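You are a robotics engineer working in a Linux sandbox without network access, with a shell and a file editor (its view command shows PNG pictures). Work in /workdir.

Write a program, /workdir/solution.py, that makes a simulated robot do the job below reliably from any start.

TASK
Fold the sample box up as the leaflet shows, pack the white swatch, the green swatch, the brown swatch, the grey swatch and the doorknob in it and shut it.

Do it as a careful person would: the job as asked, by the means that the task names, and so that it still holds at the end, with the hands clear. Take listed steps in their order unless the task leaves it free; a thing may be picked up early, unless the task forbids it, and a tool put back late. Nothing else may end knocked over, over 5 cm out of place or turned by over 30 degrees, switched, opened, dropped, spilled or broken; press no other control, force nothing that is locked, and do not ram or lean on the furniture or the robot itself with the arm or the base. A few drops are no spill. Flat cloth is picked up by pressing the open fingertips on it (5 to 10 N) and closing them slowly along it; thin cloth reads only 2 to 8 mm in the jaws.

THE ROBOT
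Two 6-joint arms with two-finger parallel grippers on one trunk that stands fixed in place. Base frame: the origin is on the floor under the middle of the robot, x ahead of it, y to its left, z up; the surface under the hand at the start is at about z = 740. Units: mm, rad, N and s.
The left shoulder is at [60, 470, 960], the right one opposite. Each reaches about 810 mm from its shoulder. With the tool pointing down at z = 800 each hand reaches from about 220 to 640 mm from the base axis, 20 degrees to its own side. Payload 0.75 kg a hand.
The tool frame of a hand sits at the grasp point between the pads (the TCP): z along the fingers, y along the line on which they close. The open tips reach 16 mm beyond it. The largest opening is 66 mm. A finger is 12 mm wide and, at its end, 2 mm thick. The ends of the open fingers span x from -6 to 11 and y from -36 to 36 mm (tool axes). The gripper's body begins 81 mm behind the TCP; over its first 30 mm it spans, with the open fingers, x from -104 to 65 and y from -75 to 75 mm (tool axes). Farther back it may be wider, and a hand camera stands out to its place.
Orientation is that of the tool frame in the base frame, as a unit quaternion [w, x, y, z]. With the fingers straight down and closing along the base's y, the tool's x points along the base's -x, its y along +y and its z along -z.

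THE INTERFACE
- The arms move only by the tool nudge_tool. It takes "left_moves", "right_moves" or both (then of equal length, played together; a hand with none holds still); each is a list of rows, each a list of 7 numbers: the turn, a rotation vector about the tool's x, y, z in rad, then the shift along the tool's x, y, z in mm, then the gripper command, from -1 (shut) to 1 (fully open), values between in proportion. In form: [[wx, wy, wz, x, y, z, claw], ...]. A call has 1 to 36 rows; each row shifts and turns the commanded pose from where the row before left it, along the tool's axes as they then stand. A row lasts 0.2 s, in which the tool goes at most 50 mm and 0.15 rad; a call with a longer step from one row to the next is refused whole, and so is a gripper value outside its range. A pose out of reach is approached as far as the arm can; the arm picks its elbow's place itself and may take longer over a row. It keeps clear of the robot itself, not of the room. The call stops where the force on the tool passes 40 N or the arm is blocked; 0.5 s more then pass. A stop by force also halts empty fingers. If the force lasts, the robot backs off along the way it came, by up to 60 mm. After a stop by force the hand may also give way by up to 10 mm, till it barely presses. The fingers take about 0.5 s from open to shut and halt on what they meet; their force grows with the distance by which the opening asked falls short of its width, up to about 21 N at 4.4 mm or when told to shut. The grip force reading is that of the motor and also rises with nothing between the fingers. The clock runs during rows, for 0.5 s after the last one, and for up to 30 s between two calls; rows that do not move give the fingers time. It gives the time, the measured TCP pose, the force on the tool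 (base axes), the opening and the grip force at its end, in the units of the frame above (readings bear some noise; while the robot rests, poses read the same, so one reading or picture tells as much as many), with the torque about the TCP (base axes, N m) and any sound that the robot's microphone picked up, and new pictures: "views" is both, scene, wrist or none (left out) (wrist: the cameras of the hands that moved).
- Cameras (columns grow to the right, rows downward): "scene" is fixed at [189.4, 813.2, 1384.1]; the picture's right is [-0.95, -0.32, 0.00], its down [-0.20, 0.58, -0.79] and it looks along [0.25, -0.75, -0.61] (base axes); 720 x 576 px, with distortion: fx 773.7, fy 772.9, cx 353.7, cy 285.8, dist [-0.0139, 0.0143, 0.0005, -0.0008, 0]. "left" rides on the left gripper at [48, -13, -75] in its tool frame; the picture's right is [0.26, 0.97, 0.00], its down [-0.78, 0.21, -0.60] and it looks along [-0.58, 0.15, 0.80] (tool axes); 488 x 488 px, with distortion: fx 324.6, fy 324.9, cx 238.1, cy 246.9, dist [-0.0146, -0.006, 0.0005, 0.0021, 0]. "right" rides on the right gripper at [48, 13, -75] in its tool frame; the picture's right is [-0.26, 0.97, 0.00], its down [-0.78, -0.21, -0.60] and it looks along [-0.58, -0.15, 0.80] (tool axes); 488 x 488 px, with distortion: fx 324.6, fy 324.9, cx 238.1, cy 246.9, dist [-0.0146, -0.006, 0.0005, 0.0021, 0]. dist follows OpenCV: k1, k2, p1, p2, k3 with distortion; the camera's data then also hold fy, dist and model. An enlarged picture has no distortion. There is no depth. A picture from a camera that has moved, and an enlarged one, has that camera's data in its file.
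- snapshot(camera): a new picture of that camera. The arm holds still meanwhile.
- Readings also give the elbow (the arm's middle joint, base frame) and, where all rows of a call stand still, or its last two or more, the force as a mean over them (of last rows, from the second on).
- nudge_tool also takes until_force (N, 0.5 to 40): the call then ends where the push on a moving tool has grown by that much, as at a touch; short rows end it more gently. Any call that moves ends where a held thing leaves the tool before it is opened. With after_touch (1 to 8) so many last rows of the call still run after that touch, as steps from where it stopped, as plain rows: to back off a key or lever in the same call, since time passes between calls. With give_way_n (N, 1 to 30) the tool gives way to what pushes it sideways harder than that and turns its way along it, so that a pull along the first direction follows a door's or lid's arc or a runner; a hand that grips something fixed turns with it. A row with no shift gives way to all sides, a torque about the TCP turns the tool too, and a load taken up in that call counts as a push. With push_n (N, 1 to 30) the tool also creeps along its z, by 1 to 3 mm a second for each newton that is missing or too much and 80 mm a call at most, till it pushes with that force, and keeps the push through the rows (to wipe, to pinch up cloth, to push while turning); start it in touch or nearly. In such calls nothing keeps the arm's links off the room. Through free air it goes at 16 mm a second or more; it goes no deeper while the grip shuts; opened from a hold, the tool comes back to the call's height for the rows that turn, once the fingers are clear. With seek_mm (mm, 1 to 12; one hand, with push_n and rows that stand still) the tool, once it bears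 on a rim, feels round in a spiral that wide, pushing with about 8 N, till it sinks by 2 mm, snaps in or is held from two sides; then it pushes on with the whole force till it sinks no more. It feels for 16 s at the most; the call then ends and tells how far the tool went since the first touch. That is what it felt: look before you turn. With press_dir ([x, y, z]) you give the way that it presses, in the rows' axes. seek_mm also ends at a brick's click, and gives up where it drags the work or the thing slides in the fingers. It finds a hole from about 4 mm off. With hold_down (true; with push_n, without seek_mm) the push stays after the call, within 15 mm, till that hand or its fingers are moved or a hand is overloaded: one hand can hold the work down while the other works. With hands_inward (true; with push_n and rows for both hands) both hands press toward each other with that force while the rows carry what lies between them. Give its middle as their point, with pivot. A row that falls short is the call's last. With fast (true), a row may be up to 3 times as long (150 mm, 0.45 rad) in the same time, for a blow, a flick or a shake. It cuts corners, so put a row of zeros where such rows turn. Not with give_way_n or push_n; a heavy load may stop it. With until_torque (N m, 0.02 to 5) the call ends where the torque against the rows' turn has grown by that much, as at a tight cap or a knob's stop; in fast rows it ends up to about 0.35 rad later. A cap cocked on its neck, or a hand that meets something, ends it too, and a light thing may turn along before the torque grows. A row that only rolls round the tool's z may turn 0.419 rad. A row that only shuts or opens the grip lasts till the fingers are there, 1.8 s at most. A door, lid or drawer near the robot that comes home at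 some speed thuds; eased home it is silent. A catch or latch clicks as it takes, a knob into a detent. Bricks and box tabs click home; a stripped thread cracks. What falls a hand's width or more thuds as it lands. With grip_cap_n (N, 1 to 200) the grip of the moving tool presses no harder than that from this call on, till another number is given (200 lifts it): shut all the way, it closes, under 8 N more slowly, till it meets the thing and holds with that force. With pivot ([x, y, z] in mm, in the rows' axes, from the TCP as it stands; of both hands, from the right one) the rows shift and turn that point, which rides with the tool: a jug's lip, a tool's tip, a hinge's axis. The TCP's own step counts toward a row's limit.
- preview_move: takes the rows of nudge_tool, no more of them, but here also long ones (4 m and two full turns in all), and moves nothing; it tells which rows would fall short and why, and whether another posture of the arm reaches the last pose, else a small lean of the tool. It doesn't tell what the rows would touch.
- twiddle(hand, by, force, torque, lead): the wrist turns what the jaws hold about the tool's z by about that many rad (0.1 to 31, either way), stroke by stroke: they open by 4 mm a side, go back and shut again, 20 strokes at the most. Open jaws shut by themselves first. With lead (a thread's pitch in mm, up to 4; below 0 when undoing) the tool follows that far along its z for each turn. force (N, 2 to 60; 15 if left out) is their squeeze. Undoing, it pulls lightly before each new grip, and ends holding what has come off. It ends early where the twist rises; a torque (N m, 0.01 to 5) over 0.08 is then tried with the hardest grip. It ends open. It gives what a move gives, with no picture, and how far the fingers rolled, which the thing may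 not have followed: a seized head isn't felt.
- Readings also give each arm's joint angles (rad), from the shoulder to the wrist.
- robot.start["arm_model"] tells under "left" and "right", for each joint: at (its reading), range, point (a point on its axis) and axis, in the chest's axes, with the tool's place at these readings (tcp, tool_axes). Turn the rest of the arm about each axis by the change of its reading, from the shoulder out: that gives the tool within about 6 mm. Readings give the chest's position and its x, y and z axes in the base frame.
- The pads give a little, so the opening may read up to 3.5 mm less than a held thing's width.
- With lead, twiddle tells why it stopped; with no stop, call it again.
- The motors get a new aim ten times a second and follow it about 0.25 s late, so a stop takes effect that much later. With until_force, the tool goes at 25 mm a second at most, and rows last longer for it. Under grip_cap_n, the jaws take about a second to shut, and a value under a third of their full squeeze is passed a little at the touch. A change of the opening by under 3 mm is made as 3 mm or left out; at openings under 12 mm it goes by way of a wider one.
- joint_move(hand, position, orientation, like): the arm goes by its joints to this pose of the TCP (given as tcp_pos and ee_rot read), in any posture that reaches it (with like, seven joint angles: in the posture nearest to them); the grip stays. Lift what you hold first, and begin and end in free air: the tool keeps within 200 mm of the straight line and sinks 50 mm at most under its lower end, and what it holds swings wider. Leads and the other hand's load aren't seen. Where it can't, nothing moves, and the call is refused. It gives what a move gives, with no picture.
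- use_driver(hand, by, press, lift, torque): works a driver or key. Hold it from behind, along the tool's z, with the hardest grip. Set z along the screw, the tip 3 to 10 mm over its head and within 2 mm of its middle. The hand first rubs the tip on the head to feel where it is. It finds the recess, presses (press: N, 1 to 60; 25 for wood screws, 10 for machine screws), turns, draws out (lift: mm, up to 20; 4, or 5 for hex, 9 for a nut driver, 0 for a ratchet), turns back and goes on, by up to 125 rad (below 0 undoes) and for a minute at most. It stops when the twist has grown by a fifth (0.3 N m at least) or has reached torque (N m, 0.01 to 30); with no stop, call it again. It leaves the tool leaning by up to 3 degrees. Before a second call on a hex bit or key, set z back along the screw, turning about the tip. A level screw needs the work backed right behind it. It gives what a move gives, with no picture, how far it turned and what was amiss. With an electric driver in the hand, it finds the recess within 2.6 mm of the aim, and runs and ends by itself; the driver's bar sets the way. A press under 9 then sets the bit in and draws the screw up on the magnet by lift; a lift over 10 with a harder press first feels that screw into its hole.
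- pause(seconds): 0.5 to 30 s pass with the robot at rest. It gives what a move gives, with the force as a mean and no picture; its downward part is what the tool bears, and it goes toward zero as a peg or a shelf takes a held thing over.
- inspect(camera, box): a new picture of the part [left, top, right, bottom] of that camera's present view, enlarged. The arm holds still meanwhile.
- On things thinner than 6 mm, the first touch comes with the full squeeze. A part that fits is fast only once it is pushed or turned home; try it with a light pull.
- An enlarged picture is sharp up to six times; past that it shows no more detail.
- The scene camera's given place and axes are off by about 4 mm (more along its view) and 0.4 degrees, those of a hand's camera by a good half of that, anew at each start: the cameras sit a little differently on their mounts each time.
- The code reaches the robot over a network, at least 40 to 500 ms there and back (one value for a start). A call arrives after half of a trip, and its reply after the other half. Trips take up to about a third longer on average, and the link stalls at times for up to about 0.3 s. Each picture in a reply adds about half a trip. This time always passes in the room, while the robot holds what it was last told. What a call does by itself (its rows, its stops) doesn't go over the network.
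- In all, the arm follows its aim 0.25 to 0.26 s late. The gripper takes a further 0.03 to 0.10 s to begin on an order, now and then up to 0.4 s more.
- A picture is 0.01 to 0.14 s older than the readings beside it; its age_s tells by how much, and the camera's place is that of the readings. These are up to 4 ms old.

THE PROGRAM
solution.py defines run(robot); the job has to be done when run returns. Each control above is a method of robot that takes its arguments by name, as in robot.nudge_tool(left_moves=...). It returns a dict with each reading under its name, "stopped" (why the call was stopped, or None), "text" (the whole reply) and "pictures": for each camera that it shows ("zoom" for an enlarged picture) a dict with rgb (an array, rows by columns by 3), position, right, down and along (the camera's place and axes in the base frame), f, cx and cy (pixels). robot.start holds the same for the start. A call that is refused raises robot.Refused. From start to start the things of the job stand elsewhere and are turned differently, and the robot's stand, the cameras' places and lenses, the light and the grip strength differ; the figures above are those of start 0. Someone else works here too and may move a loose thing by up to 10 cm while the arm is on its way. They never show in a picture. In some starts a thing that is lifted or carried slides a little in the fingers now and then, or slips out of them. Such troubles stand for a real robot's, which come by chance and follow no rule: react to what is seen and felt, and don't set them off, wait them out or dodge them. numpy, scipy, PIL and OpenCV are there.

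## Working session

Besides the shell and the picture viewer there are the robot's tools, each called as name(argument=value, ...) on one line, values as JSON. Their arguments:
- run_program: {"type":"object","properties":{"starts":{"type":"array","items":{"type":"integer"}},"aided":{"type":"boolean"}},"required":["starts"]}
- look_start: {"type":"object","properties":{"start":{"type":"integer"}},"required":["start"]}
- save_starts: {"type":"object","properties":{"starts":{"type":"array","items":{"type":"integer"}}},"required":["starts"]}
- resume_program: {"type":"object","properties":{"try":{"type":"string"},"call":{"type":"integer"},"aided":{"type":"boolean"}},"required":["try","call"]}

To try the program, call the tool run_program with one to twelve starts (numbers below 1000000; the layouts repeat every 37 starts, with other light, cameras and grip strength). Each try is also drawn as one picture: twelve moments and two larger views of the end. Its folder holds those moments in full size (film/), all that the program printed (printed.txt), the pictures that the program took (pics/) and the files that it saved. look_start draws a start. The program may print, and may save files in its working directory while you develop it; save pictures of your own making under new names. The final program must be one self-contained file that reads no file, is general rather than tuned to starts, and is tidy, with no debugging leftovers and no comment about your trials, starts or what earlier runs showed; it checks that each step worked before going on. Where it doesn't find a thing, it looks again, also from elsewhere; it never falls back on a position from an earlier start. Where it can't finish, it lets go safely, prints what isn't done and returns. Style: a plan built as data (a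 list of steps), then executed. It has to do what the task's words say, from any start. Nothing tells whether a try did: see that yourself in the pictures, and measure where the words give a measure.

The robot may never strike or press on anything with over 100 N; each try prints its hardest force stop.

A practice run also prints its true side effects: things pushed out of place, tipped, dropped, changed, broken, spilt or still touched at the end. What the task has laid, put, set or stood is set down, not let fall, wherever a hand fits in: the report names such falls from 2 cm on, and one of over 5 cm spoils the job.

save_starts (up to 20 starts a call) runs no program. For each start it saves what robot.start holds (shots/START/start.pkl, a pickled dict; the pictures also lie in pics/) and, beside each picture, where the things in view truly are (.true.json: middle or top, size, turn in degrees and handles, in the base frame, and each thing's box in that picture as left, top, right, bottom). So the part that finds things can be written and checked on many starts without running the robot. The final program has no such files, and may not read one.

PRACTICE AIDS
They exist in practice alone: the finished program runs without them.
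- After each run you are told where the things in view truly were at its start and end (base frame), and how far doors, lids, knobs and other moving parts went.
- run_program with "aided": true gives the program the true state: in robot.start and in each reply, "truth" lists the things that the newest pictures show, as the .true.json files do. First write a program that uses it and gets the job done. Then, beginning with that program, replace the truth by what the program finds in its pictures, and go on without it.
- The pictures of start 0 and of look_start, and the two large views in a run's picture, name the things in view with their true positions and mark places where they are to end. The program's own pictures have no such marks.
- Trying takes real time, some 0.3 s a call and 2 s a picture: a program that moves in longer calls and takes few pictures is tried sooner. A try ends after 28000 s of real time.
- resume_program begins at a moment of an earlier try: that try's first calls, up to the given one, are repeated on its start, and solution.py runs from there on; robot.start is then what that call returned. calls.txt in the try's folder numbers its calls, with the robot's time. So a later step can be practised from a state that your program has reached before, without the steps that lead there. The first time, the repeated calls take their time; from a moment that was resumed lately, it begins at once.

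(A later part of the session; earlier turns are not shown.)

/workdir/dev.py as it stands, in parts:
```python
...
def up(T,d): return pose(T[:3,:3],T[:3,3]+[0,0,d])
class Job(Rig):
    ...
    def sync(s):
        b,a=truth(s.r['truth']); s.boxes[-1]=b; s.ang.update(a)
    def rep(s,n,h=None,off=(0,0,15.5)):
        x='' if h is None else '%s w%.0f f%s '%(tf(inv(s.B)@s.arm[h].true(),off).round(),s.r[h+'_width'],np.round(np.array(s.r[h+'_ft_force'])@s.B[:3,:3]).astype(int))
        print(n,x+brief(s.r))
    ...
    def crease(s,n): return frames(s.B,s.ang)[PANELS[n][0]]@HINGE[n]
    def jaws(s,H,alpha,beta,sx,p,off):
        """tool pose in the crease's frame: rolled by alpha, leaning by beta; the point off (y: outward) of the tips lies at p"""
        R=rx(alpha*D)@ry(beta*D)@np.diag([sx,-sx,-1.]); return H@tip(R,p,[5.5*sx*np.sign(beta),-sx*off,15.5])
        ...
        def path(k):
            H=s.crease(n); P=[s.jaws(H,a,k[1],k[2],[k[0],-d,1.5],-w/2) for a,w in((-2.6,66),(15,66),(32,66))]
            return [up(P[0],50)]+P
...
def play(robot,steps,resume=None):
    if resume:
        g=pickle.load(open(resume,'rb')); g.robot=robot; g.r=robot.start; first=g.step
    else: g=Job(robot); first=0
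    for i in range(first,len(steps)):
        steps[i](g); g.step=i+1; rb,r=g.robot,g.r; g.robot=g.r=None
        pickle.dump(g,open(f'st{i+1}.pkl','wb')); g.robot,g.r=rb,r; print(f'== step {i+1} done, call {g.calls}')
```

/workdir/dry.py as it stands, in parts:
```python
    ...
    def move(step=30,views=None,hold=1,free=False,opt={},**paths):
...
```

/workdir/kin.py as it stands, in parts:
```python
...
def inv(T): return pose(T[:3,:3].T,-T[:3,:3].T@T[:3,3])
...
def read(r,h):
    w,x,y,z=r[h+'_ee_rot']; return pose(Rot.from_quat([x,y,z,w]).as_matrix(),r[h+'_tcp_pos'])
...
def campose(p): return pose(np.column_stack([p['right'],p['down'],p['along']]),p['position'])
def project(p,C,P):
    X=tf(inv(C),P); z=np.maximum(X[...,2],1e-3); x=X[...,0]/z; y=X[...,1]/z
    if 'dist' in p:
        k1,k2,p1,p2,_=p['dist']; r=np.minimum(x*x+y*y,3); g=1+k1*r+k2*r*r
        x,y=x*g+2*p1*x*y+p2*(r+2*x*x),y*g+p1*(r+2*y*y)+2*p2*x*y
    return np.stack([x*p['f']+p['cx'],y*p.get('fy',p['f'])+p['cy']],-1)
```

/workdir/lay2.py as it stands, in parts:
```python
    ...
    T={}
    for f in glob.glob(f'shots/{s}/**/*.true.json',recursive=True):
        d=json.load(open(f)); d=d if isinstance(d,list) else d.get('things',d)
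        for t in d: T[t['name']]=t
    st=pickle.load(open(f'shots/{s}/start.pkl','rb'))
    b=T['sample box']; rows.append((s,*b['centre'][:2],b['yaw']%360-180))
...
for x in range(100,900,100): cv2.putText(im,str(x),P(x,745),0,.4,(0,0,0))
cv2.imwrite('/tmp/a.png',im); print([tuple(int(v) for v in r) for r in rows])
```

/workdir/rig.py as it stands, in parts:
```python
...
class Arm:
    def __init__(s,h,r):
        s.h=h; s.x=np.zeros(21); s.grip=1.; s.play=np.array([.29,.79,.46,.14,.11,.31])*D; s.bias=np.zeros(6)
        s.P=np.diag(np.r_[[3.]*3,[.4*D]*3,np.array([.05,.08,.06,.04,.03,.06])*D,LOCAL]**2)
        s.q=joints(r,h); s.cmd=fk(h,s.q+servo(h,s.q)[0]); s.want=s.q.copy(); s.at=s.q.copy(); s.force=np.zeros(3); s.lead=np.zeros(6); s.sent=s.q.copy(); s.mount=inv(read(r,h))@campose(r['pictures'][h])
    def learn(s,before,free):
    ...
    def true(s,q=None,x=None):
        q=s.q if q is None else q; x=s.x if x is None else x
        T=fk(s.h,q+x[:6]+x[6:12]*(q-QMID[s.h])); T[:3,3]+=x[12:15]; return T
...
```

```bash
cd /workdir
cat >> dev5.py <<'E'
def roll6(s,h='left'):
    s.move(**{h:[W(up(s.arm[h].true(),25),None),W(None,1,rows=3)]},views='wrist'); s.sync(); s.rep('up',h); H=s.crease('front')
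    def arc(F,V,s1,s2,f):
        T=np.interp(V,[85,180],[3,65]); L=rx(F*D)@([0,51.2,0]+rx(T*D)@[0,6.8,0]+rx(V*D)@[0,s1,-1.5]); Tr=rx(F*D)@[0,s2,-1.5]; d=Tr-L
        return W(s.jaws(H,min(0,np.arctan2(d[2],d[1])/D),0,-1,Tr,np.linalg.norm(d)/2),G(np.linalg.norm(d)),H[:3,:3]@[0,*f])
    s.move(**{h:[W(s.jaws(H,-52,0,-1,[0,60,80],33),1),W(s.jaws(H,-52,0,-1,[0,60,30],33),1),W(s.jaws(H,-52,0,-1,[0,12,30],33),1)]},step=12); s.rep('in',h)
    for k in ((85,80,30,34,(-3,0)),(86,95,30,34,(-3,-2)),(87,105,32,32,(-3,-4)),(88,115,32,30,(-3,-5)),(90,125,33,28,(-3,-6))):
        s.move(step=6,views='wrist',opt=dict(grip_cap_n=200),**{h:arc(*k)}); s.rep(str(k[:2]),h)
E
cat > solution.py <<'E'
import sys; sys.path.insert(0,'/workdir')
from dev5 import *
def run(robot):
    play(robot,[0]*11+[roll6],'/workdir/runs/054_start0/st11.pkl')
E
sed -i "s/'stopped','truth','true'/'stopped','stops','truth','true'/" dev.py
```

```text
(no output)
```

resume_program(try="054_start0", call=209, aided=true)

```text
start 0: the program ran to its end; ended at 570 s after 7 calls; force stops 4, the hardest at 42 N; side effects: sample box is still touched; sample box front is still touched; sample box inner is still touched; picture: runs/055_start0/film.png
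truly, at the start (base frame, mm): sample box middle [403.0, 48.0, 741.0], turned 162.0 degrees; white swatch middle [587.0, 275.0, 749.0], turned 50.0 degrees; sample box inside top [402.0, 47.0, 743.0], turned 162.0 degrees; green swatch middle [374.0, 354.0, 749.0], turned -99.0 degrees; brown swatch middle [550.0, 411.0, 749.0], turned 48.0 degrees; grey swatch middle [320.0, -428.0, 749.0], turned -66.0 degrees; doorknob middle [465.0, -490.0, 751.0], turned -36.0 degrees; sample box back wall middle [367.0, -63.0, 741.0], turned to -0.0 degrees (shut 90.0, open 0.0); sample box right front ear middle [313.0, 200.0, 741.0], turned to -0.0 degrees (shut 90.0, open 0.0); sample box lid middle [333.0, -170.0, 741.0], turned to 0.0 degrees (shut 90.0, open 0.0); sample box right side middle [277.0, 89.0, 741.0], turned to 0.0 degrees (shut 90.0, open 0.0); sample box right back ear middle [241.0, -23.0, 741.0], turned to 0.0 degrees (shut 90.0, open 0.0); sample box right lid wing middle [216.0, -136.0, 741.0], turned to 0.0 degrees (shut 90.0, open 0.0); sample box front wall middle [439.0, 160.0, 741.0], turned to -0.0 degrees (shut 90.0, open 0.0); sample box wall top middle [447.0, 187.0, 741.0], turned to -0.0 degrees (shut 90.0, open 0.0); sample box inner wall middle [456.0, 214.0, 741.0], turned to -0.0 degrees (shut 90.0, open 0.0)
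truly, at the end (base frame, mm): sample box middle [408.0, 70.0, 741.0], turned 179.0 degrees; white swatch middle [587.0, 275.0, 749.0], turned 50.0 degrees; sample box inside top [408.0, 68.0, 743.0], turned 179.0 degrees; green swatch middle [374.0, 354.0, 749.0], turned -99.0 degrees; brown swatch middle [550.0, 411.0, 749.0], turned 48.0 degrees; grey swatch middle [320.0, -428.0, 749.0], turned -66.0 degrees; sample box wall top middle [410.0, 160.0, 796.0], turned to 5.3 degrees (shut 90.0, open 0.0); sample box inner wall middle [409.0, 134.0, 798.0], turned to 85.9 degrees (shut 90.0, open 0.0); sample box back wall middle [406.0, -47.0, 741.0], turned to 0.0 degrees (shut 90.0, open 0.0); sample box front wall middle [410.0, 161.0, 767.0], turned to 91.5 degrees (shut 90.0, open 0.0); sample box left back ear middle [491.0, -28.0, 772.0], turned to 74.0 degrees (shut 90.0, open 0.0); sample box right back ear middle [321.0, -24.0, 772.0], turned to 75.0 degrees (shut 90.0, open 0.0); sample box left front ear middle [493.0, 154.0, 772.0], turned to 96.0 degrees (shut 90.0, open 0.0); sample box right front ear middle [326.0, 157.0, 772.0], turned to 96.0 degrees (shut 90.0, open 0.0); sample box left side middle [520.0, 68.0, 767.0], turned to 78.2 degrees (shut 90.0, open 0.0); sample box right side middle [296.0, 72.0, 767.0], turned to 78.2 degrees (shut 90.0, open 0.0)
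truly, parts that move: sample box back wall turns from 90 (shut) to 0 (open) degrees: -0 at the start, -0.1 to 0.6 on the way, 0 at the end; sample box right front ear turns from 90 (shut) to 0 (open) degrees: -0 at the start, -0 to 110 on the way, 96 at the end; sample box lid turns from 90 (shut) to 0 (open) degrees: 0 at the start, -0.1 to 0.1 on the way, -0.1 at the end; sample box right side turns from 90 (shut) to 0 (open) degrees: 0 at the start, 0 to 78.4 on the way, 78.2 at the end; sample box right back ear turns from 90 (shut) to 0 (open) degrees: 0 at the start, 0 to 75.1 on the way, 75 at the end; sample box right lid wing turns from 90 (shut) to 0 (open) degrees: 0 at the start, 0 to 0.1 on the way, 0.1 at the end; sample box front wall turns from 90 (shut) to 0 (open) degrees: -0 at the start, -0.1 to 95.3 on the way, 91.5 at the end; sample box wall top turns from 90 (shut) to 0 (open) degrees: -0 at the start, -0.1 to 9.6 on the way, 5.3 at the end
up [15. 84. 93.] w66 f[ 0  1 -5] box[408, 70, 741] y-1 t0 I=65 T=1 fBE=74 nBE=75 F=51 fFE=78 nFE=78 fS=78
in [ 5. 85. 64.] w66 f[-6  6  4] box[408, 70, 741] y-1 t0 I=65 T=1 F=75 fBE=74 nBE=75 fFE=85 nFE=85 fS=75
(85, 80) [ 3. 82. 58.] w44 f[-5  5  1] box[408, 70, 741] y-1 t0 T=1 I=64 F=88 fBE=74 nBE=75 fFE=89 nFE=89 fS=75
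(86, 95) [ 4. 78. 56.] w41 f[ 0  3 -4] box[408, 70, 741] y-1 t0 T=2 I=66 F=91 fBE=74 nBE=75 fFE=94 nFE=94 fS=75
(87, 105) [ 4. 76. 53.] w40 f[-7  9 10] box[408, 70, 741] y-1 t0 T=3 I=74 F=92 fBE=74 nBE=75 fFE=95 nFE=95 fS=76
(88, 115) [ 4. 76. 51.] w39 f[-6  9 12] box[408, 70, 741] y-1 t0 T=3 I=80 F=92 fBE=74 nBE=75 fFE=96 nFE=96 fS=77
(90, 125) [ 5. 75. 50.] w37 f[-11  13  19] box[408, 70, 741] y-1 t0 T=5 I=86 F=92 fBE=74 nBE=75 fFE=96 nFE=96 fS=78
== step 12 done, call 216
```

```bash
cd /workdir
cat > t3.py <<'E'
import pickle,json,glob,numpy as np,cv2
from kin import *
L=[]
for s in range(37):
    T={}
    for f in glob.glob(f'shots/{s}/**/*.true.json',recursive=True):
        d=json.load(open(f)); d=d if isinstance(d,list) else d.get('things',d)
        for t in d: T[t['name']]=t
    it=[t['centre'] for n,t in T.items() if 'box' not in n]; by=T['sample box']['centre'][1]
    L.append((min([abs(c[1]-by+40) for c in it if c[0]>590]+[999]),s,T))
L.sort(key=lambda t:t[0]); ims=[]
for d,s,T in L[:8]:
    st=pickle.load(open(f'shots/{s}/start.pkl','rb')); p=st['pictures']['scene']
    X,Y=np.meshgrid(np.arange(1000,150,-2.5),np.arange(600,-600,-2.5),indexing='ij')
    xy=project(p,campose(p),np.stack([X,Y,0*X+740],-1)).astype('f4'); im=cv2.remap(p['rgb'],xy[...,0],xy[...,1],1)[...,::-1].copy()
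    im=(255*(im/255.)**.7).astype('u1')
    for x in (600,700): cv2.line(im,(0,int((1000-x)/2.5)),(480,int((1000-x)/2.5)),(0,255,255),1)
    for y in (200,0,-200): cv2.line(im,(int((600-y)/2.5),0),(int((600-y)/2.5),340),(0,255,255),1)
    cv2.putText(im,str(s),(5,20),0,.7,(0,0,255),2); ims.append(im)
cv2.imwrite('/tmp/a.png',np.vstack([np.hstack(ims[:4]),np.hstack(ims[4:])]))
ims=[]
for h in ('left','right'):
    acc=[]
    for s in (0,1,2,3):
        st=pickle.load(open(f'shots/{s}/start.pkl','rb')); p=st['pictures'][h]; im=p['rgb'][...,::-1].copy(); M=inv(read(st,h))@campose(p)
        P=np.array([[x,y,15.5] for x in(-5,6) for y in(-35,-33,33,35)]); im=(255*(im/255.)**.7).astype('u1')
        for q in project(p,M,P): cv2.circle(im,tuple(int(v) for v in q.round()),1,(0,0,255),-1)
        acc.append(im[90:330]); print(h,s,M[:3,3].round(2),round(p['f']),round(p['cx']),round(p['cy']))
    ims.append(np.hstack(acc))
cv2.imwrite('/tmp/b.png',np.vstack(ims))
E
python3 t3.py
```

```text
left 0 [ 47.89 -13.69 -74.85] 325 238 247
left 1 [ 49.03 -11.6  -74.86] 325 238 247
left 2 [ 47.12 -13.74 -74.7 ] 325 238 247
left 3 [ 48.3  -11.39 -74.86] 325 238 247
right 0 [ 48.38  13.01 -73.9 ] 325 238 247
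right 1 [ 46.56  13.29 -74.07] 325 238 247
right 2 [ 48.49  12.6  -74.39] 325 238 247
right 3 [ 46.81  12.94 -74.13] 325 238 247
```

View /tmp/a.png

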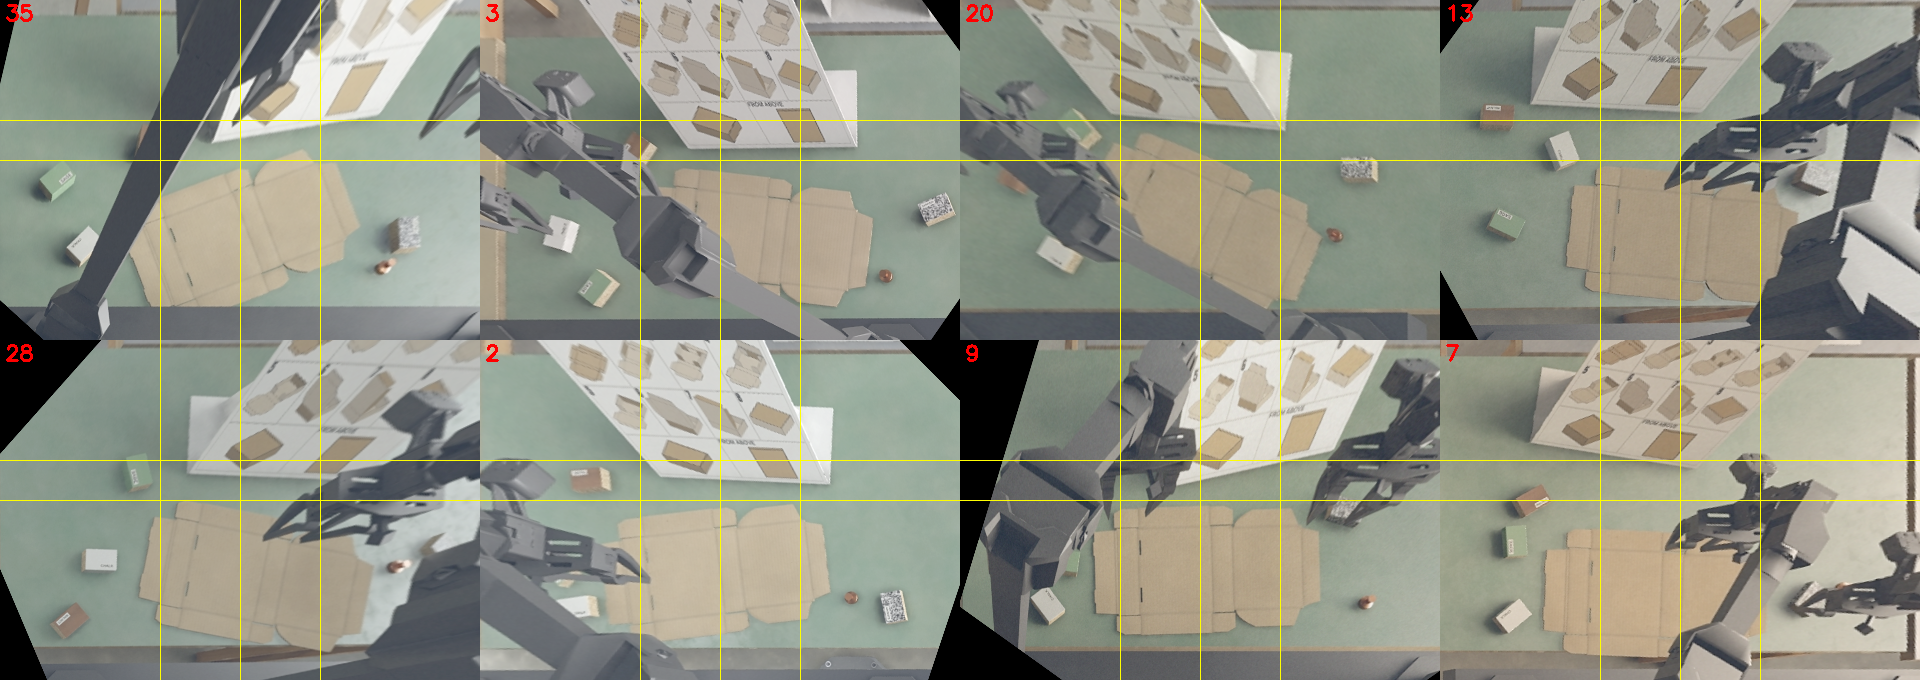

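View /tmp/b.png

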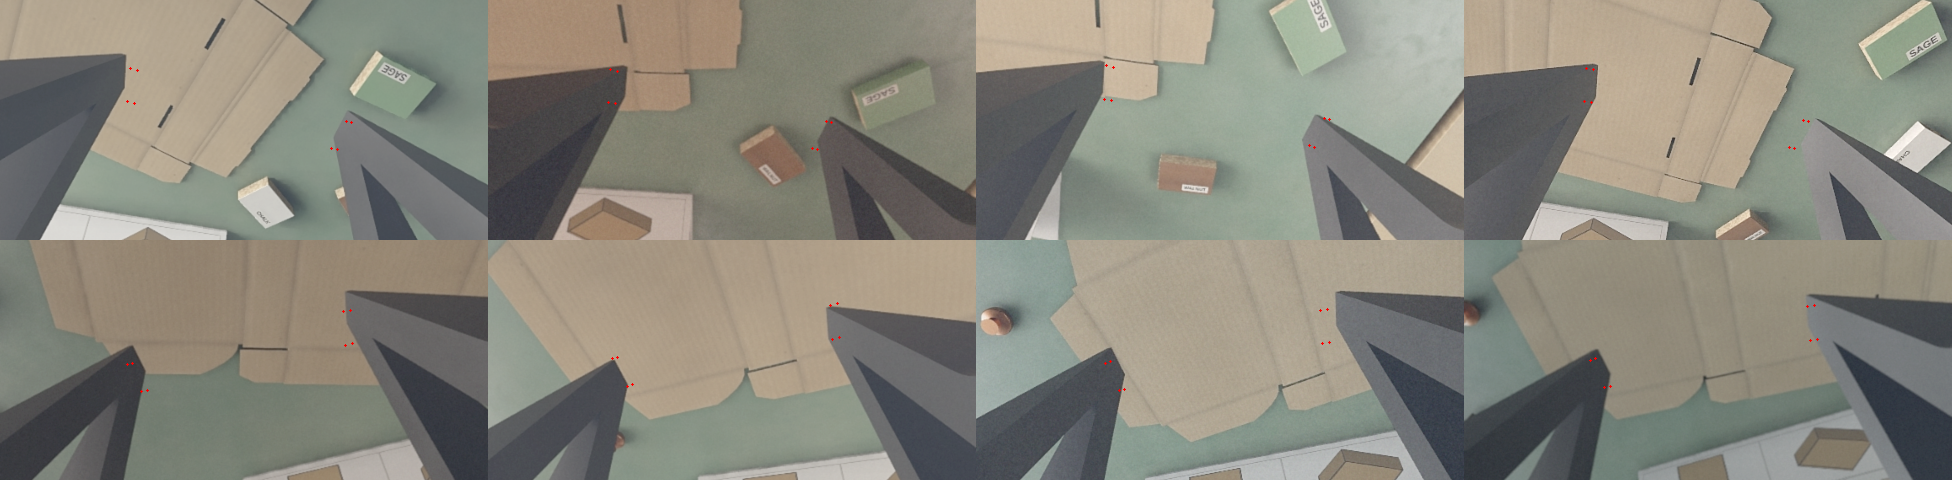

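```bash
cd /workdir && ls -la && wc -l *.py
```

```text
total 1460
drwxr-xr-x  7 agent agent    4096 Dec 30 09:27 .
drwxr-xr-x 22 root  root     4096 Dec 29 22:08 ..
drwxr-xr-x  2 agent agent    4096 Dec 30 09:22 __pycache__
-rw-r--r--  1 agent agent    3872 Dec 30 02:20 boxm.py
-rw-r--r--  1 agent agent  145715 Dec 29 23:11 cal1.pkl
-rw-r--r--  1 agent agent    1151 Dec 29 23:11 cal1.py
-rw-r--r--  1 agent agent 1122445 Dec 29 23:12 cal2.pkl
-rw-r--r--  1 agent agent    1328 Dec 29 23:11 cal2.py
-rw-r--r--  1 agent agent    1317 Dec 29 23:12 cal3.py
-rw-r--r--  1 agent agent     727 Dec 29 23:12 cal4.py
-rw-r--r--  1 agent agent    1287 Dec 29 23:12 cal5.py
-rw-r--r--  1 agent agent   10781 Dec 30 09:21 dev.py
-rw-r--r--  1 agent agent   12457 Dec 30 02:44 dev2.py
-rw-r--r--  1 agent agent   11271 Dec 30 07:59 dev3.py
-rw-r--r--  1 agent agent    5343 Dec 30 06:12 dev4.py
-rw-r--r--  1 agent agent   10509 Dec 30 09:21 dev5.py
-rw-r--r--  1 agent agent     863 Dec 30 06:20 dry.py
-rw-r--r--  1 agent agent    1169 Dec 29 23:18 fr.py
-rw-r--r--  1 agent agent    1218 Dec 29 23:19 fr2.py
-rw-r--r--  1 agent agent     444 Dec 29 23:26 fr3.py
-rw-r--r--  1 agent agent    1378 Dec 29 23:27 fr4.py
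-rw-r--r--  1 agent agent    2596 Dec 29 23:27 fr5.py
-rw-r--r--  1 agent agent     960 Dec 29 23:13 fv.py
-rw-r--r--  1 agent agent    1039 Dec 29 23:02 geo.py
-rw-r--r--  1 agent agent    2890 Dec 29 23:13 kin.py
-rw-r--r--  1 agent agent     395 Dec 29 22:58 lay.py
-rw-r--r--  1 agent agent    1689 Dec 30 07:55 lay2.py
-rw-r--r--  1 agent agent     903 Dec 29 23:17 mont.py
drwxr-xr-x  2 agent agent    4096 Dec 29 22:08 pics
-rw-r--r--  1 agent agent     622 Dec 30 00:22 plat.py
-rw-r--r--  1 agent agent     539 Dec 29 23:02 rect.py
-rw-r--r--  1 agent agent   10619 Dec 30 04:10 rig.py
-rw-r--r--  1 agent agent     848 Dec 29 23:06 rig0.py
drwxr-xr-x 58 agent agent    4096 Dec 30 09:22 runs
drwxr-xr-x 42 agent agent    4096 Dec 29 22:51 shots
-rw-r--r--  1 agent agent     144 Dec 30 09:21 solution.py
drwxr-xr-x  3 agent agent    4096 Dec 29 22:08 start0
-rw-r--r--  1 agent agent     462 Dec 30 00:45 t1.py
-rw-r--r--  1 agent agent     110 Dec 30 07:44 t2.py
-rw-r--r--  1 agent agent    1760 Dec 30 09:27 t3.py
-rw-r--r--  1 agent agent    1028 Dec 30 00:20 top.py
-rw-r--r--  1 agent agent    2879 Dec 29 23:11 vis.py
   51 boxm.py
   19 cal1.py
   21 cal2.py
   21 cal3.py
   12 cal4.py
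   17 cal5.py
  153 dev.py
  161 dev2.py
  140 dev3.py
   68 dev4.py
  120 dev5.py
   19 dry.py
   20 fr.py
   18 fr2.py
    8 fr3.py
   23 fr4.py
   39 fr5.py
   17 fv.py
   19 geo.py
   51 kin.py
    8 lay.py
   26 lay2.py
   14 mont.py
    8 plat.py
    9 rect.py
  152 rig.py
   18 rig0.py
    4 solution.py
   10 t1.py
    3 t2.py
   30 t3.py
   15 top.py
   43 vis.py
 1337 total
```

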